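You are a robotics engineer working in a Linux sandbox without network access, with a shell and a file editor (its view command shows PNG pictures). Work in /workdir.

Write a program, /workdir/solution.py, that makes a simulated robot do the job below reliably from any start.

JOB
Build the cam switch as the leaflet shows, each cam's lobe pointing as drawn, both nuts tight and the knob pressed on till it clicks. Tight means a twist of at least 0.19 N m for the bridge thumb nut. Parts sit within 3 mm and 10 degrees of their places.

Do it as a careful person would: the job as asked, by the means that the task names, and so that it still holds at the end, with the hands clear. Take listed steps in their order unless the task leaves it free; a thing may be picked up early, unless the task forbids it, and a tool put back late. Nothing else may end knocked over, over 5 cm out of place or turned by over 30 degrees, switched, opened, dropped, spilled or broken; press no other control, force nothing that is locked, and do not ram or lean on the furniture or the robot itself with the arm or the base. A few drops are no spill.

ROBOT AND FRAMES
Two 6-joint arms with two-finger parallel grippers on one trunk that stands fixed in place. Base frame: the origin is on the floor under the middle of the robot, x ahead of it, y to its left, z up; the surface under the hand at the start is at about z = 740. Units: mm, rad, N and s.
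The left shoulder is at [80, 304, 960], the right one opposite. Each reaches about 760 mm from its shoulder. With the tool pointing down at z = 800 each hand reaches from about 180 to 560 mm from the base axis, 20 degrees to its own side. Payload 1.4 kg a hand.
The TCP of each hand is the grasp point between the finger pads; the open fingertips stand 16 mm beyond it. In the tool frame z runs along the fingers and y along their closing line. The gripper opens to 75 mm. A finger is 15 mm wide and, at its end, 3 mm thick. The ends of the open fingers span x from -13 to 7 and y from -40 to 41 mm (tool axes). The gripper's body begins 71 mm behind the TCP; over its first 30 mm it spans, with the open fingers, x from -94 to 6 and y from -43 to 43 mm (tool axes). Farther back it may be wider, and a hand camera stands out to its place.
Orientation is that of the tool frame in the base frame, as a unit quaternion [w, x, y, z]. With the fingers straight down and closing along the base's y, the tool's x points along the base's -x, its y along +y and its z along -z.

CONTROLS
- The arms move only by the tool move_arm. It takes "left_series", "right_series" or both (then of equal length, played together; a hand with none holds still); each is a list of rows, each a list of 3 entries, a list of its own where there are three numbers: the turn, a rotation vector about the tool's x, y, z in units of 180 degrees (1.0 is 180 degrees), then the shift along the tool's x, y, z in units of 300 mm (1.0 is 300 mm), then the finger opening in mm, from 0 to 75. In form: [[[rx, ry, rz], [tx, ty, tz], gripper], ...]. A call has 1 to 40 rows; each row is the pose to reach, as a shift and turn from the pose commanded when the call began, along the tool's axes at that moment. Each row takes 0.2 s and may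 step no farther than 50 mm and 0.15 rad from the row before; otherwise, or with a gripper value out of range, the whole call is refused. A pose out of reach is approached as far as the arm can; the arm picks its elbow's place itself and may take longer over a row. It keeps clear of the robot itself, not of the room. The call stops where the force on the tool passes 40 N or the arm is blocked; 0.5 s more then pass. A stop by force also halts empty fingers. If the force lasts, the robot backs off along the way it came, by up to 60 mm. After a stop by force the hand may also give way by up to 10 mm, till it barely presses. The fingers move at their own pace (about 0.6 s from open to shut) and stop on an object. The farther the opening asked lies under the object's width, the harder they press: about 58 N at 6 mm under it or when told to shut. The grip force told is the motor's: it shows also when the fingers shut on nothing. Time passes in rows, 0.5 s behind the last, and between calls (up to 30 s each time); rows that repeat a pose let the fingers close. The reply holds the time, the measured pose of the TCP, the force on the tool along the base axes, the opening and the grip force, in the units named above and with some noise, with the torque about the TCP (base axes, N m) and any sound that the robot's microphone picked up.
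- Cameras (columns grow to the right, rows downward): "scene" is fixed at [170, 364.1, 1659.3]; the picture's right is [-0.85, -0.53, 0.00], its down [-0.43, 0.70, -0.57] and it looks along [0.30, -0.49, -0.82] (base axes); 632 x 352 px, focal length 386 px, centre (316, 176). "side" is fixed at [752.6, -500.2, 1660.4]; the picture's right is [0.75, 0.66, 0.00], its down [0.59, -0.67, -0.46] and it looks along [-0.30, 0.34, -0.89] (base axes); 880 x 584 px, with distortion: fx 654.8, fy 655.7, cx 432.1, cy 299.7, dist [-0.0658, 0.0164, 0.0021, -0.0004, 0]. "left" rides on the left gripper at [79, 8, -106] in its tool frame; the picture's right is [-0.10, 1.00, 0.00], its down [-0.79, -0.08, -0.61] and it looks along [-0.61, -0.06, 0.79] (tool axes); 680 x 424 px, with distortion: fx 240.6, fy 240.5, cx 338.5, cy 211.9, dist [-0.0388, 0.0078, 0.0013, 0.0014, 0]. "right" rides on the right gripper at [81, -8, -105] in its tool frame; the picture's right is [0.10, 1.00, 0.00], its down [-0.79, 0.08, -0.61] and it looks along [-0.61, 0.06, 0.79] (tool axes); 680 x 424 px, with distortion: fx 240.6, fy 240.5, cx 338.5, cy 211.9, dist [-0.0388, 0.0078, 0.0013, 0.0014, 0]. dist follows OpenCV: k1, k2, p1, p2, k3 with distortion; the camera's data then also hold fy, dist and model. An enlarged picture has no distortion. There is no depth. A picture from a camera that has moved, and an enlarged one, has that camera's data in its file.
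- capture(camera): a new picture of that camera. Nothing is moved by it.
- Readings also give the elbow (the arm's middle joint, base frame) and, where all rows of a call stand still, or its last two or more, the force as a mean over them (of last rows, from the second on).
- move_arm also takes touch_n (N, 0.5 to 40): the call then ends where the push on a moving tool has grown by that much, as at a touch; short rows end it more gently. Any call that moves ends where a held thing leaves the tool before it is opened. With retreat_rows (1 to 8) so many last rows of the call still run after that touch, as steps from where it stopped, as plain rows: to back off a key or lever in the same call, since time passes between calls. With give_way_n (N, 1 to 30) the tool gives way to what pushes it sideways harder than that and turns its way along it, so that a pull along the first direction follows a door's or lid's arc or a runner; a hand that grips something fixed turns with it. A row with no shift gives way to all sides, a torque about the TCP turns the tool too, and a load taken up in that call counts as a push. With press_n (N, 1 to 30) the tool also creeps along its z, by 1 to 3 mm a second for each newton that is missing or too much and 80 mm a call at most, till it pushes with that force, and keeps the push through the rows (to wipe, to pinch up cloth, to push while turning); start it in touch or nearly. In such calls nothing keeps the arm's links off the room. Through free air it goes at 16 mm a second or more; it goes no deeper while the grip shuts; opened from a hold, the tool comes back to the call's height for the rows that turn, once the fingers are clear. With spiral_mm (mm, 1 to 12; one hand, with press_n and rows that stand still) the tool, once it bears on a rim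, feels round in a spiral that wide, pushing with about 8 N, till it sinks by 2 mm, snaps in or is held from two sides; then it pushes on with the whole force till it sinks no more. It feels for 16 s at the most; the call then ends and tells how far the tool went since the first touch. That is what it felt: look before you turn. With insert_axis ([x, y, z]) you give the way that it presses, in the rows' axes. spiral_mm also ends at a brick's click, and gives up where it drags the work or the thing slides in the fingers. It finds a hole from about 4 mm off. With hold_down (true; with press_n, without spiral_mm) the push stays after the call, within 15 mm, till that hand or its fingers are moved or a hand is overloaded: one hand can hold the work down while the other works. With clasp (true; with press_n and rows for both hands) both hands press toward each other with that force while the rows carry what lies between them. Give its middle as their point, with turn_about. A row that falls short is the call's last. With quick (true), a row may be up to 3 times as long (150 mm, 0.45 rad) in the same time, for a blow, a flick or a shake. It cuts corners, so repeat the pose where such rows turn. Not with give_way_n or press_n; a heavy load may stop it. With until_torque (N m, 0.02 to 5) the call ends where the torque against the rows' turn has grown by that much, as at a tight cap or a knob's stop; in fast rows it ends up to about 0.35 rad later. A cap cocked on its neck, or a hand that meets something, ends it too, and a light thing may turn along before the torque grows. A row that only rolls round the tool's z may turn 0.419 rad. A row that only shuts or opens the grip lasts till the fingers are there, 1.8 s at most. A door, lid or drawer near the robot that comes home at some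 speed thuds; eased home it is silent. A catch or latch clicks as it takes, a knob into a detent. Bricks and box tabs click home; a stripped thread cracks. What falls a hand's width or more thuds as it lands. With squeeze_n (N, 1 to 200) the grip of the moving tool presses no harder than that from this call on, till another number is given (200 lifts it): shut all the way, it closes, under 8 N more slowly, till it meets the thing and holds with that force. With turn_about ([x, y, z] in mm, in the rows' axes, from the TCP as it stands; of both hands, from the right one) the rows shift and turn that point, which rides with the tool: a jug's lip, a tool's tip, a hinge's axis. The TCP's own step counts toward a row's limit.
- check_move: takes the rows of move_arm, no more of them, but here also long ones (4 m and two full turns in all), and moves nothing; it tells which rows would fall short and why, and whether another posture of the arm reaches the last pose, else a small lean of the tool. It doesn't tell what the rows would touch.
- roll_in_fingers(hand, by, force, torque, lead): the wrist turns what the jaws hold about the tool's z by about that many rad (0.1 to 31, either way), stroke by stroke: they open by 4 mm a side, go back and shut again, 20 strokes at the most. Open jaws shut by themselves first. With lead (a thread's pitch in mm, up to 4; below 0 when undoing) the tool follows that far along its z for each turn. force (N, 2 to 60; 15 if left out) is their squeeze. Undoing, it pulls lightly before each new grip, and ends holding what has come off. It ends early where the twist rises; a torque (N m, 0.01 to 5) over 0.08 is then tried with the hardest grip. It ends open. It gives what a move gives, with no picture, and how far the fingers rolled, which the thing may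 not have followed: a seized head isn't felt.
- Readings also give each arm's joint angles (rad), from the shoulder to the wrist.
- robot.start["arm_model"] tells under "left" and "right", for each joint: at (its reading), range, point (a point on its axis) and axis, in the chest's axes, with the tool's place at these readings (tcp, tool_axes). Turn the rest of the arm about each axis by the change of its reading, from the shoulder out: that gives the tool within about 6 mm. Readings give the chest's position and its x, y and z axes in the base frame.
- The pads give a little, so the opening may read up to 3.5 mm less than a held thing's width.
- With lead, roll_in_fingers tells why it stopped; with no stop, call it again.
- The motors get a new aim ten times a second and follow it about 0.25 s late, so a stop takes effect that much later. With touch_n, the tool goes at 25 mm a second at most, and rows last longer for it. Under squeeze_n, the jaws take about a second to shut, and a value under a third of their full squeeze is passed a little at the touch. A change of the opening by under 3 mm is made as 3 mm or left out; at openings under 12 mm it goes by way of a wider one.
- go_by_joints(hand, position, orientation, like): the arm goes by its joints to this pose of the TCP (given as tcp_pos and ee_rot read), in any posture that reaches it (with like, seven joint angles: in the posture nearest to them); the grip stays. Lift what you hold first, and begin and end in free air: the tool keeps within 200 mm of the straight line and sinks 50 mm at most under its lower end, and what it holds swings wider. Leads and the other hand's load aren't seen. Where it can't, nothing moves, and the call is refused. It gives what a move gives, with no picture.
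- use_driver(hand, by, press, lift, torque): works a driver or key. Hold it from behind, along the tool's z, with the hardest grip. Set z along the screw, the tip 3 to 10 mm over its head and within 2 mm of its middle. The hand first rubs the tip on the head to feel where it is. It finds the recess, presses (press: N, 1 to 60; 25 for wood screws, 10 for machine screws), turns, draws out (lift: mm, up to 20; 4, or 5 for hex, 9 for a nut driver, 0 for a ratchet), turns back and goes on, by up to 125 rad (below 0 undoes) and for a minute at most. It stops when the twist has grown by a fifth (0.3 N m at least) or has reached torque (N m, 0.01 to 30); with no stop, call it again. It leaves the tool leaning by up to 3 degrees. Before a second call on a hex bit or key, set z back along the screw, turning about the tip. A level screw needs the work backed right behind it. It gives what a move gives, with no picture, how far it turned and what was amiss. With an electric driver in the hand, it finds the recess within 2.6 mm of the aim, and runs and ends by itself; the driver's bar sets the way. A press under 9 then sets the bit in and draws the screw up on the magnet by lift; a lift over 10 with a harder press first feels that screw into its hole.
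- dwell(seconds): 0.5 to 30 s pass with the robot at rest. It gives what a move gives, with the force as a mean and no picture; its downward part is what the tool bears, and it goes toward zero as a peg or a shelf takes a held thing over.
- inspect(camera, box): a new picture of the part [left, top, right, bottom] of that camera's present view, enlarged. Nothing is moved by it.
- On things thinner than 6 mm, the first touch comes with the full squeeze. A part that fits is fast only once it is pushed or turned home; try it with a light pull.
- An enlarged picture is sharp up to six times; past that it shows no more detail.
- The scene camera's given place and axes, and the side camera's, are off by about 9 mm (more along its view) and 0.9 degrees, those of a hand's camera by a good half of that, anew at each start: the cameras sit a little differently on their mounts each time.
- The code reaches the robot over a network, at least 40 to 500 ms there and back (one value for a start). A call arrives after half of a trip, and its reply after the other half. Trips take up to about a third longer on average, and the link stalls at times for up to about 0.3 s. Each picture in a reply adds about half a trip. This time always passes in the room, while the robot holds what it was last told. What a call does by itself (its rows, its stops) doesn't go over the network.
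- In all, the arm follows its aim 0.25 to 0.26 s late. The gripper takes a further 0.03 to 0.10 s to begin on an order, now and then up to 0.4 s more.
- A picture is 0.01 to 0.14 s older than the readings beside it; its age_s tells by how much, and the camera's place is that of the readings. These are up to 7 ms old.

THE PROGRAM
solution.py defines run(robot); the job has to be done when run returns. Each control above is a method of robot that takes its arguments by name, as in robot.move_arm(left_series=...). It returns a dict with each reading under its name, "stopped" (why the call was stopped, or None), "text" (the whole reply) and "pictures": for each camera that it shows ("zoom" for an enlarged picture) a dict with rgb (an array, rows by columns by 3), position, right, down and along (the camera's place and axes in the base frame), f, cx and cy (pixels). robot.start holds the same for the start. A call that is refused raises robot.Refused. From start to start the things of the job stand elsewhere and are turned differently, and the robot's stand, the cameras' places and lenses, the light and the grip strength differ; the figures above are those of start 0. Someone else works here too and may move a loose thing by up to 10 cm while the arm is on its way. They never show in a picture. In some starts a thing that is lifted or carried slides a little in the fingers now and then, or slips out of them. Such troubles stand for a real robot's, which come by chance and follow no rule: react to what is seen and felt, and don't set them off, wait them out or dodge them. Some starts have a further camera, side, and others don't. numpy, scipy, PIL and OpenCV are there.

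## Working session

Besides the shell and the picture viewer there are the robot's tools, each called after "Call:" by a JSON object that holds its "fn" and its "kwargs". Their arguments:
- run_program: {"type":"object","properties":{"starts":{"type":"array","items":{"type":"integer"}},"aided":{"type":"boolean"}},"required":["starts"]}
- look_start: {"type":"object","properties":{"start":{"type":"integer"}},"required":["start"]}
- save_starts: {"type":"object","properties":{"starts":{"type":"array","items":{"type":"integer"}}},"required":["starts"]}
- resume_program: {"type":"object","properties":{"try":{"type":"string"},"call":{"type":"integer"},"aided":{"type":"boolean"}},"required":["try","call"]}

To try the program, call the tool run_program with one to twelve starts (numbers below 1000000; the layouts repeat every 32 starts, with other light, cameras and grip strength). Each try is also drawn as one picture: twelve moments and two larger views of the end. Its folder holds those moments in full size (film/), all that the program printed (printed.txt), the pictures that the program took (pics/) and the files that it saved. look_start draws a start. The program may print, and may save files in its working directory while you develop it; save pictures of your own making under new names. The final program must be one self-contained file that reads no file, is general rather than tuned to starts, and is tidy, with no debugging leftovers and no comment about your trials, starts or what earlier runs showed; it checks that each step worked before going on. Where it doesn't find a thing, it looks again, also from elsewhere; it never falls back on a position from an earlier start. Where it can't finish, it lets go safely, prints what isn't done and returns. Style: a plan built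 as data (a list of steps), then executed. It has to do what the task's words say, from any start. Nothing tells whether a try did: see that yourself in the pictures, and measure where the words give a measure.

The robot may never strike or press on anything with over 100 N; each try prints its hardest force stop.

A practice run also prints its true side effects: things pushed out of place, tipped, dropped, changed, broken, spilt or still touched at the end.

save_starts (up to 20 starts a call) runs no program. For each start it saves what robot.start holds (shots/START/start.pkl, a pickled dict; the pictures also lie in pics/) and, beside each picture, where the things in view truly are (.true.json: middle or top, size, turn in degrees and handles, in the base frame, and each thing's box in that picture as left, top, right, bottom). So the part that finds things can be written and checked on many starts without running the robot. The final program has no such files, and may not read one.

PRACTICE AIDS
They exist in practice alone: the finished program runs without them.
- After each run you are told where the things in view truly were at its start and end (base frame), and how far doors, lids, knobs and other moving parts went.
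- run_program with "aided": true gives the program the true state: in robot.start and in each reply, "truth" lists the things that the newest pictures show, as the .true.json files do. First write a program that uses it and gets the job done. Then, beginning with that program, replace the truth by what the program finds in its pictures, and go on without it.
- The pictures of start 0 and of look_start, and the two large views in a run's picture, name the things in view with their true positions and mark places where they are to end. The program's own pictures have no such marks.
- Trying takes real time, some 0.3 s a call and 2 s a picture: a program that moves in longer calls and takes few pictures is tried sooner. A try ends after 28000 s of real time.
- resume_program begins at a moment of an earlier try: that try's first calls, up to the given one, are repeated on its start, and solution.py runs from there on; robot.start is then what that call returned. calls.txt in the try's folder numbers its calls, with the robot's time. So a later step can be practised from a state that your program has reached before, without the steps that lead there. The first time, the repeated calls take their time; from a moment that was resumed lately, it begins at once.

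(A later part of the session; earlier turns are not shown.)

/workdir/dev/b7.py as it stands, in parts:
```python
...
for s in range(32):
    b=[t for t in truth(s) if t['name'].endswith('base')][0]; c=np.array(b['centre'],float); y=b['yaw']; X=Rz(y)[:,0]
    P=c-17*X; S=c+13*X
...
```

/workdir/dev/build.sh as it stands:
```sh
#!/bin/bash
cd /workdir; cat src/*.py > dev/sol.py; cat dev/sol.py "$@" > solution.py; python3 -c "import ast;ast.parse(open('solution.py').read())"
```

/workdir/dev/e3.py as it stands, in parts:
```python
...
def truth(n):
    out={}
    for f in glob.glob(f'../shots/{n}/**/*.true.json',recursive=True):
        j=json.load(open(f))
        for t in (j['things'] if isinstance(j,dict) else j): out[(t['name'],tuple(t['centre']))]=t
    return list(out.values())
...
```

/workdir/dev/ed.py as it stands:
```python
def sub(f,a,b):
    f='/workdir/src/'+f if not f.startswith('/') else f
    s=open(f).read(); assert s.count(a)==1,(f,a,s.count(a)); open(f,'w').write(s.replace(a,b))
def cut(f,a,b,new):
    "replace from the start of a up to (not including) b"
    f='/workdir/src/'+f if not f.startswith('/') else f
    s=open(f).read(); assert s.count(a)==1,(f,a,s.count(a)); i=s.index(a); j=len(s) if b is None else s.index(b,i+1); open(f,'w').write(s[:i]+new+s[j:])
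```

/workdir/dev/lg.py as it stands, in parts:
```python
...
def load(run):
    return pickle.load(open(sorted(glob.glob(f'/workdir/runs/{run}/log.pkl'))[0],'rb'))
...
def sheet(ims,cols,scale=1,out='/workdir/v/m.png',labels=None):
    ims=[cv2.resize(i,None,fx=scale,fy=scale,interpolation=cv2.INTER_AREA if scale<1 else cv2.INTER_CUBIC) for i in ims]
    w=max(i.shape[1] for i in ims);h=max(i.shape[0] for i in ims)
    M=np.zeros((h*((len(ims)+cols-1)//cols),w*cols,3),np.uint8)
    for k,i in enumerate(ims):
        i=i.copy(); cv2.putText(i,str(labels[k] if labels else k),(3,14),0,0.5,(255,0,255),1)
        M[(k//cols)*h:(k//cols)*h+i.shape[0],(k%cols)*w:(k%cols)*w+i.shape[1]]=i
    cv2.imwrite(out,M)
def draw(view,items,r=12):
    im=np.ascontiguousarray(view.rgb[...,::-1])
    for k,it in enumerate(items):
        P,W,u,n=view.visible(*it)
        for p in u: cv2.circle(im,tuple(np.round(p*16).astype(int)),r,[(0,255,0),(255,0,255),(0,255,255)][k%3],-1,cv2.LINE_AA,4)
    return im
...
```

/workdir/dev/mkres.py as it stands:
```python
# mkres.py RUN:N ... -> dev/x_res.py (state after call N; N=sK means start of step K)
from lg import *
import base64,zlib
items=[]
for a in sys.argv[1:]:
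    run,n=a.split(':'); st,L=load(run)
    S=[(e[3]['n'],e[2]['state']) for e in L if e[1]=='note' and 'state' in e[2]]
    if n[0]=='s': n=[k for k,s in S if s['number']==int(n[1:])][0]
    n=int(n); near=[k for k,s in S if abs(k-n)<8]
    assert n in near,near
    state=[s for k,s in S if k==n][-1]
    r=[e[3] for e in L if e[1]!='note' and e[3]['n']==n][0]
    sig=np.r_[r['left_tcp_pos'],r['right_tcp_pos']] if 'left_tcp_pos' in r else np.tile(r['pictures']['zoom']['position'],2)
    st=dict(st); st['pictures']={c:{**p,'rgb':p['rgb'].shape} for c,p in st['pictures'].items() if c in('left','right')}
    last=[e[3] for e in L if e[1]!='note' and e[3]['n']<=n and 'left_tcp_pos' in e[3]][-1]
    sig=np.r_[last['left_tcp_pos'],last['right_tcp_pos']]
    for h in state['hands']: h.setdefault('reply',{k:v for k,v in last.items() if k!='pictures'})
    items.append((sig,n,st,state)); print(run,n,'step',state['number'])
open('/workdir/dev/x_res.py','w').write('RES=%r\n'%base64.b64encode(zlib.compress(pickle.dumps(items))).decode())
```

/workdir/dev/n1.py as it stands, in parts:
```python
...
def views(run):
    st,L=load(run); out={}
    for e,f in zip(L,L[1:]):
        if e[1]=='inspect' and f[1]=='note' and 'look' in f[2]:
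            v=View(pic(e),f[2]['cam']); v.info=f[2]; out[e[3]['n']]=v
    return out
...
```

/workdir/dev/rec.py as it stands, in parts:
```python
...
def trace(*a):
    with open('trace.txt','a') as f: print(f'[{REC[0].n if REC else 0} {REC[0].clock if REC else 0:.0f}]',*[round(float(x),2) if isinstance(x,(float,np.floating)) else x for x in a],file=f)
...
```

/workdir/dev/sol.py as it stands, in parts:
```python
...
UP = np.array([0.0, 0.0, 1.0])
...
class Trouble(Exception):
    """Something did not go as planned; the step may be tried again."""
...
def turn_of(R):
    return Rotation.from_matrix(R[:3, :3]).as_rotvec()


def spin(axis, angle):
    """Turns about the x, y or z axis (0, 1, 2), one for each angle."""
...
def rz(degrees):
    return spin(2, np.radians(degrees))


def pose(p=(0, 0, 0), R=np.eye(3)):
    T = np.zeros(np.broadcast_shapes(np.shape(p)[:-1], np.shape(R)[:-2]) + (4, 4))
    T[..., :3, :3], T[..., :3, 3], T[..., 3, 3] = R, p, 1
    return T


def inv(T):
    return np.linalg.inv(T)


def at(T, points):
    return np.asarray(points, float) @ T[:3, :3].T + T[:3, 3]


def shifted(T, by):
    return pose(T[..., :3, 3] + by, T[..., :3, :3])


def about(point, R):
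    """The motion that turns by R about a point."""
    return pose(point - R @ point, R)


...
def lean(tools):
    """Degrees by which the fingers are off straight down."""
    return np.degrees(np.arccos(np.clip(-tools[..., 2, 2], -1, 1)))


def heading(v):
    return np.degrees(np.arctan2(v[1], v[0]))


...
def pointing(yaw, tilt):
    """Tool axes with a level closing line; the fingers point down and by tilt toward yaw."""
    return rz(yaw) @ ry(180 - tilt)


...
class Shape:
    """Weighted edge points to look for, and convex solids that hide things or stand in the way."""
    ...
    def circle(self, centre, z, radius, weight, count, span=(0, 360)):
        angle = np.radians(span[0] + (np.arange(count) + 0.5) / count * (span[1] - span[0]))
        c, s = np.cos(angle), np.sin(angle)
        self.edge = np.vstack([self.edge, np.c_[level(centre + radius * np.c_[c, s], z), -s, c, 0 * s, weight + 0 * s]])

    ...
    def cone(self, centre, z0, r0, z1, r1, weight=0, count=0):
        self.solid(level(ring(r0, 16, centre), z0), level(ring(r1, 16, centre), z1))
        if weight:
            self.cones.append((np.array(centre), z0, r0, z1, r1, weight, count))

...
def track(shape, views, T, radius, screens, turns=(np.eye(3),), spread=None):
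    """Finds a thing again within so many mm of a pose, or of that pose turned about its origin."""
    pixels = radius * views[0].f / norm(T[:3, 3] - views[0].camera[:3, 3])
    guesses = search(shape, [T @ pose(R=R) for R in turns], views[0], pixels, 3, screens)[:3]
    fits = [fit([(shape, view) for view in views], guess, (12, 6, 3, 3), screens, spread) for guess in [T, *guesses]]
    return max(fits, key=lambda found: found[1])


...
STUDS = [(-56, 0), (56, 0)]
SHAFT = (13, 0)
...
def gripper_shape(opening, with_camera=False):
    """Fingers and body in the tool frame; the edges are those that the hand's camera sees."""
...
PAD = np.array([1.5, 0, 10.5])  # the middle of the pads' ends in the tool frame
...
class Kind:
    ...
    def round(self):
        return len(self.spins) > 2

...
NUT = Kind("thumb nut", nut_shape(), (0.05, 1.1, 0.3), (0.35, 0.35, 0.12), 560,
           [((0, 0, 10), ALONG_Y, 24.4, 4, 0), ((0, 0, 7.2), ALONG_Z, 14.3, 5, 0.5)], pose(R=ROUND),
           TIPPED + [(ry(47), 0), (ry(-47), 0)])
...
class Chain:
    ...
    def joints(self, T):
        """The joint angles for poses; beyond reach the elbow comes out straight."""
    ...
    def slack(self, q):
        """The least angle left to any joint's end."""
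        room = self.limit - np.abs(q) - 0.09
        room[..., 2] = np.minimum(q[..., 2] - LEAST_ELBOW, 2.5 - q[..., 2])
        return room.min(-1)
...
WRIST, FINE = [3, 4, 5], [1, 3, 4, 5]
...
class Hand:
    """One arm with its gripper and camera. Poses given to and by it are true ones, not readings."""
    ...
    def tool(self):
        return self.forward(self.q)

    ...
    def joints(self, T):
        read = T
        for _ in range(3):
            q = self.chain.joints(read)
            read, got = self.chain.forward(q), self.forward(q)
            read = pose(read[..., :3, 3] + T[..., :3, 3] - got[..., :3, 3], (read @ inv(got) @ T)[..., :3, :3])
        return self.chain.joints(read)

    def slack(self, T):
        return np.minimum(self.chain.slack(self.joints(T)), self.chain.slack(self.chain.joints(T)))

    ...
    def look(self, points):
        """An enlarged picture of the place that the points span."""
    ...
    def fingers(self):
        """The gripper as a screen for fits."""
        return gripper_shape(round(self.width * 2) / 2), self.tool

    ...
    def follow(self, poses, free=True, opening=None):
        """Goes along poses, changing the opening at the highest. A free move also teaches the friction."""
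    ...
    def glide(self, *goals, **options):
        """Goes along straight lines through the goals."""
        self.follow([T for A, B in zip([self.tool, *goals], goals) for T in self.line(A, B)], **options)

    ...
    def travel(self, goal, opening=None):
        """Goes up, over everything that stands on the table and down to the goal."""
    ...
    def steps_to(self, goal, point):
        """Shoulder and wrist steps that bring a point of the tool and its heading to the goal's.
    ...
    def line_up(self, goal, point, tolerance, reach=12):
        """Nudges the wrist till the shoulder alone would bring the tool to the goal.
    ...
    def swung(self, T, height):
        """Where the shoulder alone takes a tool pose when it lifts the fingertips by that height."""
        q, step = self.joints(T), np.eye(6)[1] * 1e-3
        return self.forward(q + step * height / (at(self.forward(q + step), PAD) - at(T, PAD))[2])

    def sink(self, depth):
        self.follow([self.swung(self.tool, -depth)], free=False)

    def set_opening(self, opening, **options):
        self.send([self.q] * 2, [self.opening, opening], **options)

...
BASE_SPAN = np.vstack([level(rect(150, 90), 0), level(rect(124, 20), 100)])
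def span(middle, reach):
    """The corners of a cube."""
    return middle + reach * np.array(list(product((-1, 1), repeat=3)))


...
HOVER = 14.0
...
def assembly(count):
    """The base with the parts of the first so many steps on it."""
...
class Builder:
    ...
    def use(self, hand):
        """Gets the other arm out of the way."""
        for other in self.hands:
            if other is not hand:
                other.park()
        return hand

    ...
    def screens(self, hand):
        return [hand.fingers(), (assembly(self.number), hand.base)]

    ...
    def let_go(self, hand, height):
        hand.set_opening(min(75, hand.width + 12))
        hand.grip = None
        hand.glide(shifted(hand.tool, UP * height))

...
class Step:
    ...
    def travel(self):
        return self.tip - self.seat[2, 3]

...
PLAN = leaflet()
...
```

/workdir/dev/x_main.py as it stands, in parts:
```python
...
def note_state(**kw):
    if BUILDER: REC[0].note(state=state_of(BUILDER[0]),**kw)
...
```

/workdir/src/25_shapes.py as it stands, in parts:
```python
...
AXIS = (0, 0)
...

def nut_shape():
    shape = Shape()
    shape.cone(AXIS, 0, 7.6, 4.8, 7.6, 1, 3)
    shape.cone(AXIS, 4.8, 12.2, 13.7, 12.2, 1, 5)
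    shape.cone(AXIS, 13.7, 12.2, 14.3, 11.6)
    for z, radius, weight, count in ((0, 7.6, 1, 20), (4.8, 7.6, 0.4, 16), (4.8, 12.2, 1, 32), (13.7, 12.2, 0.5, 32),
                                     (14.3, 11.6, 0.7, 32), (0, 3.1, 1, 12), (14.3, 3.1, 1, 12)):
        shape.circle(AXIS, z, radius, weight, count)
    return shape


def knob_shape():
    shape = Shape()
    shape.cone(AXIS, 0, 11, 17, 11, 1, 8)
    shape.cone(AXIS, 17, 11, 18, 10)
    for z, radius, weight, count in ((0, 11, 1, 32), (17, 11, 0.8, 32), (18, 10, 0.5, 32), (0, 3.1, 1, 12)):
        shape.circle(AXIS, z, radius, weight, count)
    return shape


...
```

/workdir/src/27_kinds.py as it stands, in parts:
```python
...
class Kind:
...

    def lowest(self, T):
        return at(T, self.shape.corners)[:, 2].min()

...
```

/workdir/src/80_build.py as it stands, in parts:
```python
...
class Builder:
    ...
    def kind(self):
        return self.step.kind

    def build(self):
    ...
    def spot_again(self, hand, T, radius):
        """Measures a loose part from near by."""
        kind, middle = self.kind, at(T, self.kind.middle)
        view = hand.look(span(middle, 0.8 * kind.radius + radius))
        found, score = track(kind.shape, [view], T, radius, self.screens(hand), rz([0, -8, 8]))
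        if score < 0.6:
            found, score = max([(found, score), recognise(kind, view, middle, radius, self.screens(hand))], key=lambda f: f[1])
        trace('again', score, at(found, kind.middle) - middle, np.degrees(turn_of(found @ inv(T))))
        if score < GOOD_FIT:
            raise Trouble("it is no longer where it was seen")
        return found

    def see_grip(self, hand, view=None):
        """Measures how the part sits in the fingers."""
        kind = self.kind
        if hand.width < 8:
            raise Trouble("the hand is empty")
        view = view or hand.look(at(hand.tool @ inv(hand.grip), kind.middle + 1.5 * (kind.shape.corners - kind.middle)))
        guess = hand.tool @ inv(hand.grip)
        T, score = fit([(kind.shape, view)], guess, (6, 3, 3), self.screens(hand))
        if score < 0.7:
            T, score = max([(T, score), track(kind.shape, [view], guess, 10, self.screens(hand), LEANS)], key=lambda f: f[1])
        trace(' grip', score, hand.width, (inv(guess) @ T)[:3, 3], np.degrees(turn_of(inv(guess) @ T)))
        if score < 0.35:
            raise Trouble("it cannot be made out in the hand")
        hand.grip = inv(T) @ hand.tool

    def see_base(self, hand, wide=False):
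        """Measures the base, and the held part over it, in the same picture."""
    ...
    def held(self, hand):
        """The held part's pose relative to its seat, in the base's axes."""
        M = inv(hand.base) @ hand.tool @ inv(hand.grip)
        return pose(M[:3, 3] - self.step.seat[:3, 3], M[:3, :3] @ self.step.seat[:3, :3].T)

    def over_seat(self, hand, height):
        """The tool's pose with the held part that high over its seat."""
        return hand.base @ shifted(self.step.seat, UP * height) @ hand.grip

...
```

View /workdir/v/m.png

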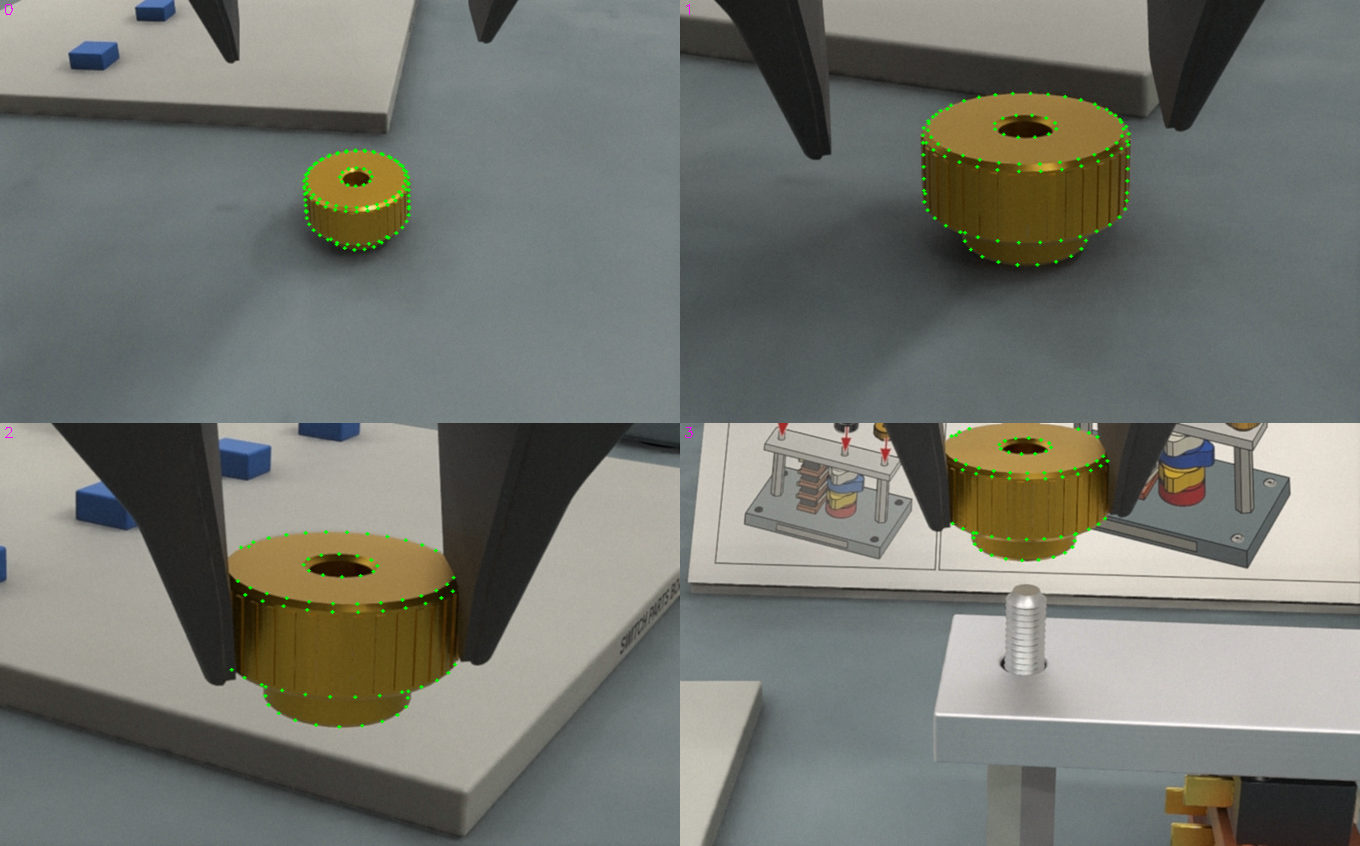

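```bash
cd /workdir/dev && cat e3.py | head -30; cat > n2.py <<'E'
from lg import *
import json
class R: pass
for s in range(32):
    st=pickle.load(open(f'/workdir/shots/{s}/start.pkl','rb')); r=R(); r.start=st
    H=[Hand(r,x) for x in('left','right')]
    th={}
    for f in glob.glob(f'/workdir/shots/{s}/pics/*.true.json'):
        for t in json.load(open(f)): th[t['name'],tuple(t['centre'])]=t
    b=[t for t in th.values() if t['name']=='cam switch base'][0]
    B=pose([*b['centre'][:2],743.5],rz(b['yaw'])); out=[]
    for stud in STUDS+[SHAFT]:
        p=at(B,[*stud,95]); best=[]
        for h in H:
            o=heading(p-h.chain.foot)
            tilts=np.arange(0,55); T=pose(p,pointing(o,tilts))@pose(-PAD)
            ok=h.slack(T)>0.02; l0=tilts[ok.argmax()] if ok.any() else 99
            res=[]
            for half in (30,45,60):
                T=pose(p,rz(np.linspace(-half,half,7))[:,None]@pointing(o,tilts))@pose(-PAD)
                ok=(h.slack(T)>0.02).all(0); res.append(int(tilts[ok.argmax()]) if ok.any() else 99)
            best.append((int(l0),h.side[0],res))
        out.append(min(best))
    print(s,b['centre'][:2],b['yaw'],*out)
E
python3 n2.py
```

```text
# offline plan feasibility for all layouts, with true poses and a flat floor
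from lg import *
import time,json
class R0:
    def __init__(s,st): s.start=st
K={'nut':NUT,'lever':SWITCH,'red':RED_CAM,'yellow':YELLOW_CAM,'blue':BLUE_CAM,'white':WHITE_CAM,'switch bridge':BRIDGE,'barrier':BARRIER}
def truth(n):
    out={}
    for f in glob.glob(f'../shots/{n}/**/*.true.json',recursive=True):
        j=json.load(open(f))
        for t in (j['things'] if isinstance(j,dict) else j): out[(t['name'],tuple(t['centre']))]=t
    return list(out.values())
if __name__=='__main__':
  for n in map(int,sys.argv[1:]):
    st=pickle.load(open(f'../shots/{n}/start.pkl','rb')); hands=[Hand(R0(st),s) for s in('left','right')]; tr=truth(n)
    b=[t for t in tr if t['name']=='cam switch base'][0]
    for h in hands: h.base=pose([*b['centre'][:2],TABLE],rz(b['yaw']))
    t0=time.time(); out=[]
    for i,s in enumerate(PLAN):
        if i in(3,4,6,7): continue
        r=Route(hands,i); o=[]
        seat=[min(seatings(h,i,g,w)[0].min() for g,(w,) in zip(s.kind.grips,s.kind.jaw_data[0])) for h in hands]
        for t in tr:
            k=[f for a,f in K.items() if a in t['name']]
            if k and k[0] is s.kind and i not in (9,10,14):
                T=s.kind.lying(np.array([*t['centre'][:2],748.]),rz(t['yaw']))
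                c=[r.grasp(h,T,bare_table)[0] for h in hands]; o.append('LR'[int(np.argmin(c))]+f'{min(c):.1f}')
        out.append(f"{i}{s.kind.name[:2]}({seat[0]:.1f},{seat[1]:.1f}) "+' '.join(o))
    print(n,round(time.time()-t0),'|'.join(out),flush=True); rest_costs.cache_clear()Traceback (most recent call last):
  File "/workdir/dev/n2.py", line 9, in <module>
    for t in json.load(open(f)): th[t['name'],tuple(t['centre'])]=t
                                    ~^^^^^^^^
TypeError: string indices must be integers, not 'str'
```

```bash
cd /workdir/dev && python3 - <<'E'
s=open('n2.py').read()
s=s.replace("""    th={}
    for f in glob.glob(f'/workdir/shots/{s}/pics/*.true.json'):
        for t in json.load(open(f)): th[t['name'],tuple(t['centre'])]=t
    b=[t for t in th.values()""","""    b=[t for t in truth(s)""").replace("import json","from e3 import truth")
open('n2.py','w').write(s)
E
python3 n2.py
```

```text
0 [502.0, -123.0] -94.0 (11, 'r', [11, 11, 11]) (0, 'r', [0, 0, 0]) (3, 'r', [3, 3, 3])
1 [502.0, 37.0] -55.0 (2, 'l', [2, 2, 2]) (22, 'r', [24, 27, 36]) (16, 'l', [17, 18, 21])
2 [487.0, 66.0] -107.0 (5, 'l', [5, 5, 5]) (10, 'l', [10, 10, 10]) (8, 'l', [8, 8, 8])
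3 [542.0, 85.0] -77.0 (9, 'l', [9, 9, 9]) (24, 'l', [26, 30, 39]) (18, 'l', [19, 21, 26])
4 [531.0, -4.0] -83.0 (16, 'l', [17, 18, 21]) (18, 'r', [19, 21, 25]) (21, 'r', [23, 26, 33])
5 [535.0, 92.0] -117.0 (16, 'l', [16, 18, 21]) (14, 'l', [15, 16, 18]) (14, 'l', [15, 15, 17])
6 [526.0, -85.0] -68.0 (14, 'r', [15, 16, 18]) (13, 'r', [13, 14, 15]) (13, 'r', [13, 14, 15])
7 [515.0, 79.0] -55.0 (0, 'l', [0, 0, 0]) (22, 'l', [24, 27, 35]) (14, 'l', [14, 15, 17])
8 [517.0, 92.0] -104.0 (9, 'l', [9, 9, 9]) (13, 'l', [14, 15, 16]) (11, 'l', [11, 11, 11])
9 [490.0, -9.0] -90.0 (10, 'l', [10, 10, 10]) (8, 'r', [8, 8, 8]) (13, 'r', [13, 13, 15])
10 [517.0, 85.0] -56.0 (0, 'l', [0, 0, 0]) (22, 'l', [24, 27, 34]) (14, 'l', [14, 15, 17])
11 [507.0, -37.0] -82.0 (15, 'l', [15, 17, 19]) (10, 'r', [10, 10, 10]) (13, 'r', [13, 14, 15])
12 [484.0, 75.0] -103.0 (3, 'l', [3, 3, 3]) (9, 'l', [9, 9, 9]) (6, 'l', [6, 6, 6])
13 [502.0, 87.0] -107.0 (7, 'l', [7, 7, 7]) (11, 'l', [11, 11, 11]) (8, 'l', [8, 8, 8])
14 [496.0, 162.0] -81.0 (0, 'l', [0, 0, 0]) (7, 'l', [7, 7, 7]) (2, 'l', [2, 2, 2])
15 [510.0, -22.0] -80.0 (13, 'l', [14, 14, 16]) (12, 'r', [13, 13, 14]) (15, 'r', [16, 17, 20])
16 [494.0, 76.0] -83.0 (1, 'l', [1, 1, 1]) (15, 'l', [16, 17, 19]) (9, 'l', [9, 9, 9])
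17 [525.0, 39.0] -113.0 (17, 'l', [18, 19, 23]) (16, 'r', [17, 19, 22]) (18, 'l', [19, 21, 25])
18 [544.0, -62.0] -80.0 (23, 'r', [25, 28, 36]) (16, 'r', [17, 18, 21]) (18, 'r', [19, 21, 26])
19 [515.0, 70.0] -96.0 (8, 'l', [8, 8, 8]) (17, 'l', [18, 20, 24]) (13, 'l', [14, 14, 16])
20 [486.0, -36.0] -88.0 (12, 'l', [12, 12, 13]) (4, 'r', [4, 4, 4]) (9, 'r', [9, 9, 9])
21 [528.0, -21.0] -111.0 (23, 'l', [24, 28, 36]) (10, 'r', [10, 10, 10]) (18, 'r', [19, 21, 25])
22 [492.0, -55.0] -79.0 (14, 'l', [14, 15, 17]) (6, 'r', [6, 6, 6]) (8, 'r', [8, 8, 8])
23 [541.0, 79.0] -71.0 (8, 'l', [8, 8, 8]) (25, 'l', [28, 32, 42]) (19, 'l', [20, 22, 27])
24 [529.0, 73.0] -92.0 (10, 'l', [10, 10, 10]) (20, 'l', [22, 24, 31]) (16, 'l', [17, 18, 21])
25 [479.0, -83.0] -105.0 (13, 'r', [13, 13, 14]) (0, 'r', [0, 0, 0]) (1, 'r', [1, 1, 1])
26 [519.0, 108.0] -94.0 (6, 'l', [6, 6, 6]) (14, 'l', [15, 15, 17]) (10, 'l', [10, 10, 10])
27 [510.0, -141.0] -98.0 (11, 'r', [11, 11, 12]) (0, 'r', [0, 0, 0]) (3, 'r', [3, 3, 3])
28 [526.0, 2.0] -86.0 (15, 'l', [15, 17, 19]) (17, 'r', [18, 19, 23]) (21, 'r', [22, 25, 32])
29 [537.0, -11.0] -66.0 (15, 'l', [16, 17, 20]) (22, 'r', [24, 27, 34]) (22, 'r', [24, 27, 36])
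30 [515.0, -44.0] -91.0 (19, 'l', [20, 22, 27]) (9, 'r', [9, 9, 9]) (13, 'r', [14, 15, 16])
31 [550.0, -135.0] -109.0 (22, 'r', [23, 26, 34]) (6, 'r', [6, 6, 6]) (12, 'r', [12, 12, 13])
```

```bash
cd /workdir && python3 - <<'E'
import sys; sys.path.insert(0,'dev')
from ed import *
cut('25_shapes.py','def nut_shape','def knob_shape','''def nut_shape():
    shape = Shape()
    shape.cone(AXIS, 0, 7.44, 5.26, 7.44, 1, 3)
    shape.cone(AXIS, 5.26, 12.25, 13.87, 12.25, 1, 5)
    shape.cone(AXIS, 13.87, 12.25, 14.48, 11.64)
    for z, radius, weight, count in ((0, 7.45, 1, 20), (5.26, 7.45, 0.3, 16), (5.26, 12.25, 1, 32), (13.87, 12.26, 0.6, 32),
                                     (14.48, 11.64, 0.8, 32), (0, 3.75, 1, 12), (14.48, 3.75, 1, 12)):
        shape.circle(AXIS, z, radius, weight, count)
    return shape


''')
sub('27_kinds.py','''    def lowest(self, T):''','''    def like(self, T, other):
        """The pose T; that of a round part is spun to match the other."""
        M = inv(T) @ other
        return T @ pose(R=spin(2, np.arctan2(M[1, 0] - M[0, 1], M[0, 0] + M[1, 1]))) if self.round else T

    def lowest(self, T):''')
sub('80_build.py','''            raise Trouble("it is no longer where it was seen")
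        return found''','''            raise Trouble("it is no longer where it was seen")
        return kind.like(found, T)''')
sub('80_build.py',"        hand.grip = inv(T) @ hand.tool\n\n    def see_base","        hand.grip = inv(kind.like(T, guess)) @ hand.tool\n\n    def see_base")
E
cat > dev/x_exp.py <<'E'
LIMIT=99
def EXPERIMENT(b):
    def thread(self,hand):
        step=self.step
        hand.travel(hand.swung(self.over_seat(hand, step.travel), HOVER))
        self.see_base(hand, wide=True)
        for patience in range(20):
            entry, point = self.over_seat(hand, step.travel - 0.5), inv(hand.grip)[:3, 3]
            steps, shifts = hand.steps_to(entry, point)
            gap = -shifts[1, 2]
            trace('gap', gap, self.held(hand)[:2, 3], np.degrees(turn_of(self.held(hand))))
            if not 3 < gap < HOVER + 6 or np.abs(steps[WRIST]).max() > np.radians(1.5):
                hand.glide(hand.swung(entry, 10 + max(0, 3 - gap) / 2), free=gap > 3)
            elif hand.line_up(entry, point, step.play * (1 + patience / 30), 0):
                hand.sink(gap + 9)
                self.see_base(hand)
                trace('entered', self.held(hand)[:3, 3] - UP * step.travel, np.degrees(turn_of(self.held(hand))),lean(hand.tool))
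                note_state()
                raise Done
            self.see_base(hand)
        raise Done
    Builder.thread=thread
    b.build()
E
cd dev; ./build.sh dev/rec.py dev/x_main.py dev/x_res.py dev/x_exp.py
```

```text
(no output)
```

Call:
{"fn": "resume_program", "kwargs": {"try": "018_start0", "call": 499}}

```text
start 0: the program ran to its end; ended at 870 s after 31 calls; force stops 0; side effects: cs nut0 is still touched; picture: runs/021_start0/film.png
truly, at the start (base frame, mm): cam switch base middle [502.0, -123.0, 789.0], turned -94.0 degrees; fibre barrier middle [550.0, 183.0, 757.0], turned -90.0 degrees; lever switch middle [665.0, 189.0, 745.0], turned 38.0 degrees; red cam middle [474.0, -306.0, 756.0], turned -25.0 degrees; fibre barrier middle [550.0, 131.0, 757.0], turned -90.0 degrees; lever switch middle [665.0, 109.0, 745.0], turned -117.0 degrees; yellow cam middle [460.0, -427.0, 756.0], turned 31.0 degrees; fibre barrier middle [550.0, 79.0, 757.0], turned -90.0 degrees; lever switch middle [424.0, 190.0, 747.0], turned 0.0 degrees; blue cam middle [562.0, -442.0, 752.0], turned -124.0 degrees; fibre barrier middle [550.0, 27.0, 757.0], turned -90.0 degrees; lever switch middle [480.0, 28.0, 753.0], turned -90.0 degrees; white cam middle [541.0, -273.0, 756.0], turned 0.0 degrees; switch bridge middle [603.0, -335.0, 752.0], turned -90.0 degrees; bridge thumb nut middle [437.0, 256.0, 747.0], turned -125.0 degrees; bridge thumb nut middle [603.0, 58.0, 755.0], turned 118.0 degrees
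truly, at the end (base frame, mm): cam switch base middle [502.0, -124.0, 789.0], turned -94.0 degrees; fibre barrier middle [503.0, -107.0, 804.0], turned -95.0 degrees; lever switch middle [504.0, -105.0, 812.0], turned -94.0 degrees; red cam middle [505.0, -137.0, 764.0], turned -4.0 degrees; fibre barrier middle [503.0, -107.0, 774.0], turned -95.0 degrees; lever switch middle [504.0, -105.0, 797.0], turned -95.0 degrees; yellow cam middle [498.0, -136.0, 779.0], turned 176.0 degrees; fibre barrier middle [504.0, -106.0, 789.0], turned -95.0 degrees; lever switch middle [503.0, -105.0, 766.0], turned -94.0 degrees; blue cam middle [501.0, -140.0, 794.0], turned -94.0 degrees; fibre barrier middle [504.0, -107.0, 758.0], turned -94.0 degrees; lever switch middle [504.0, -105.0, 781.0], turned -94.0 degrees; white cam middle [497.0, -137.0, 810.0], turned 175.0 degrees; switch bridge middle [502.0, -123.0, 823.0], turned -95.0 degrees; bridge thumb nut middle [509.0, -69.0, 846.0], turned -99.0 degrees; bridge thumb nut middle [603.0, 58.0, 755.0], turned 118.0 degrees
['stopped', 'text', 'clock', 'left_tcp_pos', 'left_ee_rot', 'left_force', 'left_ft_torque', 'left_gripper_width', 'left_grasp_force', 'left_joint angles', 'left_elbow', 'right_tcp_pos', 'right_ee_rot', 'right_force', 'right_ft_torque', 'right_gripper_width', 'right_grasp_force', 'right_joint angles', 'right_elbow', 'chest position', 'chest axes', '1.31 times; it has an f, cx and cy of its own', 'pictures', 'arm_model'] ['zoom'] 1.31 times; it has an f, cx and cy of its own
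resumed at 499 sig miss 0.479583152331221
real 89 cpu 6 72
```

```bash
cd /workdir && cat runs/021_start0/trace.txt | cut -c1-170 | tail -32
```

```text
[509 844]   lineup 2 0.87 [ 1.55  0.17 -0.12 -0.12] -9.54
[510 844] again 0.77 [-0.07  0.51  0.12] [ 0.01  0.01 -6.83]
[510 844]   lineup 0 0.97 [ 1.59 -0.03 -0.3   0.03] -9.76
[511 847] sunk 9.96 [ 0.23 -1.15  0.3 ]
[512 848] closed 23.2 58.0
[514 851]  grip 0.71 23.2 [ 0.6  -0.49  0.01] [-0.28  0.26  0.2 ]
[514 851] route 13 left 0.67 0.0 2.23
[517 856]  base 0.77 [ 0.71  1.05 -0.25] [0.06 0.12 0.27]
[517 856]  grip 0.78 23.2 [ 0.18  0.48 -0.26] [-0.06 -0.03  0.02]
[517 856] gap 13.44 [4.84 2.58] [ 0.93 -0.64 -0.56]
[517 856]   lineup 0 3.25 [ 1.38  0.5  -0.74 -0.16] -13.44
[518 858]   lineup 1 1.41 [ 1.4  -0.28 -0.2  -0.16] -13.58
[519 859]   lineup 2 1.64 [ 1.43 -0.29 -0.32 -0.07] -13.85
[521 860]  base 0.76 [-1.29 -1.19  0.23] [ 0.01  0.01 -0.03]
[521 860]  grip 0.72 23.2 [-0.06  0.06  0.01] [ 0.07  0.19 -0.01]
[521 860] gap 13.19 [-0.7  2.6] [1.02 0.87 0.03]
[521 860]   lineup 0 2.43 [ 1.36 -0.2   0.57 -0.37] -13.19
[522 862]   lineup 1 0.92 [ 1.35 -0.14 -0.18  0.1 ] -13.11
[523 863]   lineup 2 0.83 [ 1.36 -0.16  0.1  -0.01] -13.15
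[525 864]  base 0.77 [0.57 0.66 0.  ] [-0.    0.01 -0.02]
[525 864]  grip 0.74 23.2 [ 0.02  0.03 -0.02] [-0.07 -0.09  0.04]
[525 864] gap 13.19 [1.73 1.38] [0.55 0.06 0.06]
[525 864]   lineup 0 0.87 [ 1.36 -0.16 -0.12  0.16] -13.19
[526 866]   lineup 1 0.86 [ 1.36 -0.15 -0.15  0.14] -13.17
[527 867]   lineup 2 0.53 [ 1.35 -0.12 -0.01  0.07] -13.09
[528 867]  base 0.78 [-0.51 -0.17 -0.  ] [-0.    0.01 -0.03]
[528 867]  grip 0.72 23.2 [ 0.13  0.16 -0.06] [ 0.   -0.15  0.06]
[528 867] gap 12.96 [1.35 2.15] [0.7  0.04 0.15]
[528 867]   lineup 0 0.3 [ 1.34 -0.04  0.11  0.11] -12.96
[530 870]  base 0.65 [-0.21  0.39 -0.13] [-0.01 -0.02  0.  ]
[530 870]  grip 0.72 23.2 [-0.24 -0.62  0.26] [-0.65  0.2   0.26]
[530 870] entered [-0.18  0.04  1.08] [-0.87  1.01  0.17] 36.07
```

```bash
cd /workdir/dev && cat > n3.py <<'E'
from n1 import *
run=sys.argv[1]; V=views(run); ns=sorted(V); ims=[]
for n in map(int,sys.argv[3:]):
    v=V[n]; i=v.info; scr=[(gripper_shape(round(i['width']*2)/2),i['tool'])]; k=int(sys.argv[2]); kind=PLAN[k].kind
    items=[]
    if i['grip'] is not None:
        g=i['tool']@inv(i['grip']); T,s=track(kind.shape,[v],g,8,scr); items.append((kind.shape,T,list(scr))); scr.append((kind.shape,T))
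    B,s=track(assembly(k),[v],i['base'],5,scr,spread=[3]*3+[.1]*3); items.append((assembly(k),B,scr))
    print(n,s,B[:3,3],(inv(B)@items[0][1])[:3,3])
    ims.append(draw(v,items,16)[::-1,::-1])
sheet(ims,2)
E
python3 n3.py 021_start0 13 516 517 528 530
```

```text
516 0.7471576856266003 [ 501.54 -120.61  738.27] [-51.01   2.56 108.59]
517 0.7721444727226847 [ 501.5  -120.9   738.27] [-51.19   2.23 108.76]
528 0.781998510340284 [ 500.18 -121.33  738.5 ] [-54.65   2.17 107.41]
530 0.641548571185205 [ 499.93 -120.95  738.43] [-56.15   0.12  96.03]
```

View /workdir/v/m.png

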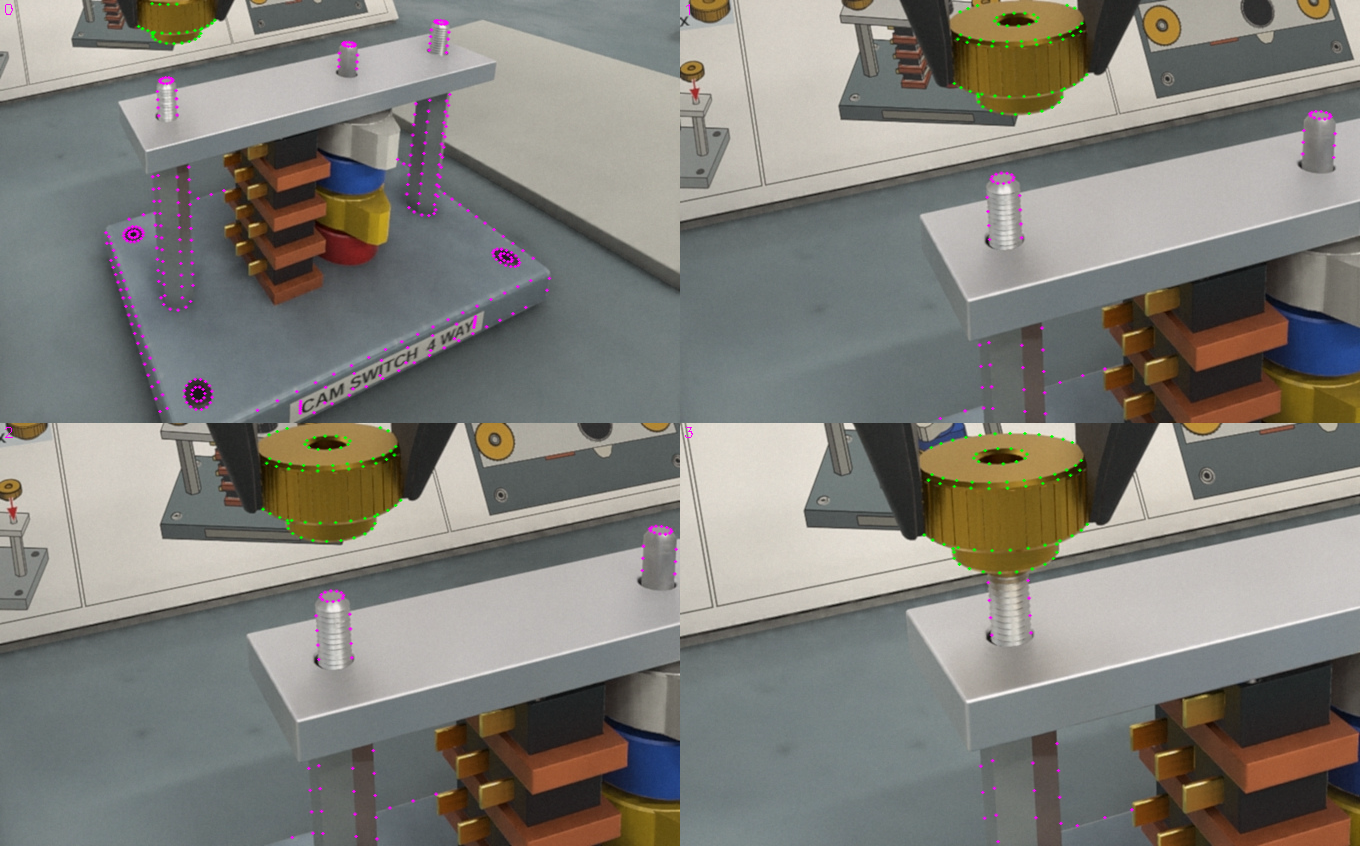

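```bash
cd /workdir && python3 - <<'E'
import sys; sys.path.insert(0,'dev')
from ed import *
cut('25_shapes.py','def nut_shape','def knob_shape','''def nut_shape():
    shape = Shape()
    shape.cone(AXIS, 0, 7.6, 5.4, 7.6, 1, 3)
    shape.cone(AXIS, 5.4, 12.55, 14.2, 12.55, 1, 5)
    shape.cone(AXIS, 14.2, 12.55, 14.83, 11.92)
    for z, radius, weight, count in ((0, 7.61, 1, 20), (5.4, 7.61, 0.3, 16), (5.4, 12.55, 1, 32), (14.2, 12.56, 0.6, 32),
                                     (14.83, 11.92, 0.8, 32), (0, 3.84, 1, 12), (14.83, 3.84, 1, 12)):
        shape.circle(AXIS, z, radius, weight, count)
    return shape


''')
E
cat > dev/x_exp.py <<'E'
LIMIT=99
def EXPERIMENT(b):
    def thread(self,hand):
        step=self.step
        hand.travel(hand.swung(self.over_seat(hand, step.travel), HOVER))
        self.see_base(hand, wide=True)
        for patience in range(20):
            entry, point = self.over_seat(hand, step.travel - 0.5), inv(hand.grip)[:3, 3]
            steps, shifts = hand.steps_to(entry, point)
            gap = -shifts[1, 2]
            trace('gap', gap, self.held(hand)[:2, 3], np.degrees(turn_of(self.held(hand))))
            if not 3 < gap < HOVER + 6 or np.abs(steps[WRIST]).max() > np.radians(1.5):
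                hand.glide(hand.swung(entry, 10 + max(0, 3 - gap) / 2), free=gap > 3)
            elif hand.line_up(entry, point, step.play * (1 + patience / 30), 0):
                hand.sink(gap + 9)
                self.see_base(hand,True)
                trace('entered', self.held(hand)[:3, 3] - UP * step.travel, np.degrees(turn_of(self.held(hand))),lean(hand.tool))
                note_state()
                break
            self.see_base(hand,True)
        for a in (0,-30):
            h=self.held(hand)[2,3]
            hand.follow([hand.base@about(step.seat[:3,3],rz(x))@shifted(step.seat,UP*(h-6))@hand.grip for x in np.linspace(a-5,a-30,6)],free=False)
            self.see_base(hand,True)
            trace('turned', self.held(hand)[:3, 3] - UP * step.travel, np.degrees(turn_of(self.held(hand))),hand.reply['text'].split('\n')[-3:],hand.reply[hand.side+'_force'],hand.reply[hand.side+'_ft_torque'])
            note_state()
        raise Done
    Builder.thread=thread
    b.build()
E
cd dev; ./build.sh dev/rec.py dev/x_main.py dev/x_res.py dev/x_exp.py
```

```text
(no output)
```

Call:
{"fn": "resume_program", "kwargs": {"try": "018_start0", "call": 499}}

```text
start 0: the program ran to its end; ended at 884 s after 45 calls; force stops 0; side effects: cs nut0 is still touched; picture: runs/022_start0/film.png
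truly, at the start (base frame, mm): cam switch base middle [502.0, -123.0, 789.0], turned -94.0 degrees; fibre barrier middle [550.0, 183.0, 757.0], turned -90.0 degrees; lever switch middle [665.0, 189.0, 745.0], turned 38.0 degrees; red cam middle [474.0, -306.0, 756.0], turned -25.0 degrees; fibre barrier middle [550.0, 131.0, 757.0], turned -90.0 degrees; lever switch middle [665.0, 109.0, 745.0], turned -117.0 degrees; yellow cam middle [460.0, -427.0, 756.0], turned 31.0 degrees; fibre barrier middle [550.0, 79.0, 757.0], turned -90.0 degrees; lever switch middle [424.0, 190.0, 747.0], turned 0.0 degrees; blue cam middle [562.0, -442.0, 752.0], turned -124.0 degrees; fibre barrier middle [550.0, 27.0, 757.0], turned -90.0 degrees; lever switch middle [480.0, 28.0, 753.0], turned -90.0 degrees; white cam middle [541.0, -273.0, 756.0], turned 0.0 degrees; switch bridge middle [603.0, -335.0, 752.0], turned -90.0 degrees; bridge thumb nut middle [437.0, 256.0, 747.0], turned -125.0 degrees; bridge thumb nut middle [603.0, 58.0, 755.0], turned 118.0 degrees
truly, at the end (base frame, mm): cam switch base middle [502.0, -124.0, 789.0], turned -94.0 degrees; fibre barrier middle [503.0, -107.0, 804.0], turned -95.0 degrees; lever switch middle [504.0, -105.0, 812.0], turned -94.0 degrees; red cam middle [505.0, -137.0, 764.0], turned -4.0 degrees; fibre barrier middle [503.0, -107.0, 774.0], turned -95.0 degrees; lever switch middle [504.0, -105.0, 797.0], turned -95.0 degrees; yellow cam middle [498.0, -136.0, 779.0], turned 176.0 degrees; fibre barrier middle [503.0, -106.0, 789.0], turned -95.0 degrees; lever switch middle [503.0, -105.0, 766.0], turned -94.0 degrees; blue cam middle [501.0, -140.0, 794.0], turned -94.0 degrees; fibre barrier middle [504.0, -107.0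, 758.0], turned -94.0 degrees; lever switch middle [504.0, -105.0, 781.0], turned -94.0 degrees; white cam middle [497.0, -137.0, 810.0], turned 176.0 degrees; switch bridge middle [502.0, -123.0, 823.0], turned -95.0 degrees; bridge thumb nut middle [506.0, -68.0, 840.0], turned -140.0 degrees; bridge thumb nut middle [603.0, 58.0, 755.0], turned 118.0 degrees
['stopped', 'text', 'clock', 'left_tcp_pos', 'left_ee_rot', 'left_force', 'left_ft_torque', 'left_gripper_width', 'left_grasp_force', 'left_joint angles', 'left_elbow', 'right_tcp_pos', 'right_ee_rot', 'right_force', 'right_ft_torque', 'right_gripper_width', 'right_grasp_force', 'right_joint angles', 'right_elbow', 'chest position', 'chest axes', '1.31 times; it has an f, cx and cy of its own', 'pictures', 'arm_model'] ['zoom'] 1.31 times; it has an f, cx and cy of its own
resumed at 499 sig miss 0.479583152331221
real 147 cpu 8 104
```

```bash
cd /workdir && cat runs/022_start0/trace.txt | cut -c1-270 | tail -22
```

```text
[527 866] gap 10.16 [0.71 1.01] [0.8  0.26 0.11]
[527 866]   lineup 0 1.01 [ 1.05 -0.23  0.05  0.11] -10.16
[528 868]   lineup 1 0.93 [ 1.03 -0.22 -0.03  0.14] -9.92
[529 869]   lineup 2 0.93 [ 1.01 -0.22  0.03  0.1 ] -9.79
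[532 870]  base 0.74 [ 0.19  0.26 -0.04] [-0.04  0.02  0.05]
[532 870]  grip 0.75 23.2 [ 0. -0.  0.] [-0.01  0.    0.38]
[532 870] gap 10.02 [0.61 0.84] [0.81 0.26 0.1 ]
[532 870]   lineup 0 1.18 [ 1.04 -0.27  0.04  0.09] -10.02
[533 872]   lineup 1 0.6 [ 1.03 -0.15 -0.03  0.22] -9.98
[535 872]  base 0.74 [-0.22 -0.25  0.03] [ 0.01  0.01 -0.01]
[535 872]  grip 0.77 23.2 [-0.01 -0.09  0.01] [-0.09  0.   -0.12]
[535 872] gap 9.94 [0.94 1.21] [0.81 0.18 0.09]
[535 872]   lineup 0 0.63 [ 1.03 -0.15  0.03  0.09] -9.94
[538 876]  base 0.74 [-0.86 -0.4  -0.26] [ 0.02 -0.01 -0.07]
[538 876]  grip 0.75 23.0 [0.18 0.02 0.22] [ 0.03 -0.93  0.29]
[538 876] entered [ 0.1   0.43 -5.83] [-0.1   0.    0.19] 36.59
[541 879]  base 0.72 [-0.45  0.08 -0.33] [0.09 0.04 0.02]
[541 879]  grip 0.78 23.0 [ 0.06  0.08 -0.05] [-0.32 -0.05  1.02]
[541 879] turned [ 0.49  0.48 -6.15] [ -0.09  -0.19 -29.77] ["left joints allow a turn about the tool's z of: [2.094, -1.92]", 'chest position: [-0.1, 0.1, 960.1]', 'chest axes: [[1.0, 0.0, 0.0], [0.0, 1.0, 0.0], [0.0, 0.0, 1.0]]'] [-1.5, 2.1, 1.1] [-0.09, -0.03, 0.02]
[544 883]  base 0.71 [-0.9   0.1   0.29] [ 0.07 -0.06 -0.14]
[544 883]  grip 0.78 23.0 [-0.11 -0.31  0.09] [-0.17  0.1  -0.01]
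[544 883] turned [ 0.38  0.17 -6.22] [  0.02  -0.04 -59.53] ["left joints allow a turn about the tool's z of: [1.571, -2.443]", 'chest position: [-0.1, 0.1, 960.1]', 'chest axes: [[1.0, 0.0, 0.0], [0.0, 1.0, 0.0], [0.0, 0.0, 1.0]]'] [-6.4, 5.3, -0.5] [-0.15, -0.01, 0.0]
```

```bash
cd /workdir && cat > dev/x_exp.py <<'E'
LIMIT=99
def turning(self,hand):
    step=self.step; middle = at(step.seat, [0,0,11.5])
    outward = heading(at(hand.base, middle) - hand.chain.foot) - heading(hand.base[:3,0])
    tilts = np.arange(0, 45, 3); angles = np.arange(75, -76, -5)
    tools = pose(middle, rz(angles) @ pointing(outward, tilts)[:, None]) @ pose(-PAD)
    ok = hand.slack(hand.base @ shifted(tools, UP*7)) > 0.04
    ok = np.logical_and.accumulate((ok & ok[:, ::-1])[:, 15:], 1).sum(1)
    cost = np.where(ok>4, tilts/25+10/np.maximum(ok,1), np.inf); k=cost.argmin()
    return cost[k], tools[k, 16-ok[k]:15+ok[k]]
def see_nut(self,hand,height):
    step=self.step
    guess=hand.base@shifted(step.seat,UP*height)
    views=[hand.look(at(hand.base,BASE_SPAN)),hand.look(span(at(guess,NUT.middle),22))]
    scr=[hand.fingers(),(NUT.shape,guess)]
    B,s=track(assembly(self.number),views,hand.base,6,scr)
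    moved=at(B,step.seat[:3,3])-at(hand.base,step.seat[:3,3]); hand.base=B
    guess=hand.base@shifted(step.seat,UP*height)
    T,s2=track(NUT.shape,views[1:],guess,5,self.screens(hand))
    M=inv(hand.base@step.seat)@T
    trace('nut',s,s2,M[:3,3],'moved',moved,heading(B[:3,0]),'tool',(inv(guess)@hand.tool@pose(PAD))[:3,3])
    return M[2,3]
def EXPERIMENT(b):
    b.route=None; hand=b.hands[0]
    b.let_go(hand,30)
    h=see_nut(b,hand,6)
    (cost,tools),hand=min([(turning(b,x),x) for x in b.hands],key=lambda o:o[0][0])
    trace('turning',hand.side,cost,len(tools),lean(tools[0]))
    b.use(hand); hand.travel(hand.base@shifted(tools[0],UP*(h+22)),40)
    b.see_base(hand,True); h=see_nut(b,hand,h)
    hand.glide(hand.base@shifted(tools[0],UP*h))
    for k in range(9):
        h=see_nut(b,hand,h); note_state()
        if h<1.2: break
        path=hand.base@shifted(tools,UP*h)
        hand.set_opening(0,squeeze_n=20)
        hand.follow(path,free=False)
        trace('stroke',k,hand.width,hand.reply[hand.side+'_grasp_force'],np.degrees(hand.q-hand.joints(path[-1])),hand.reply[hand.side+'_ft_torque'],[l for l in hand.reply['text'].split('\n') if not l.startswith(('left','right','chest','clock'))])
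        hand.set_opening(36)
        see_nut(b,hand,h)
        hand.follow(path[::-1])
    raise Done
E
cd dev; python3 mkres.py 022_start0:544; ./build.sh dev/rec.py dev/x_main.py dev/x_res.py dev/x_exp.py
```

```text
022_start0 544 step 13
```

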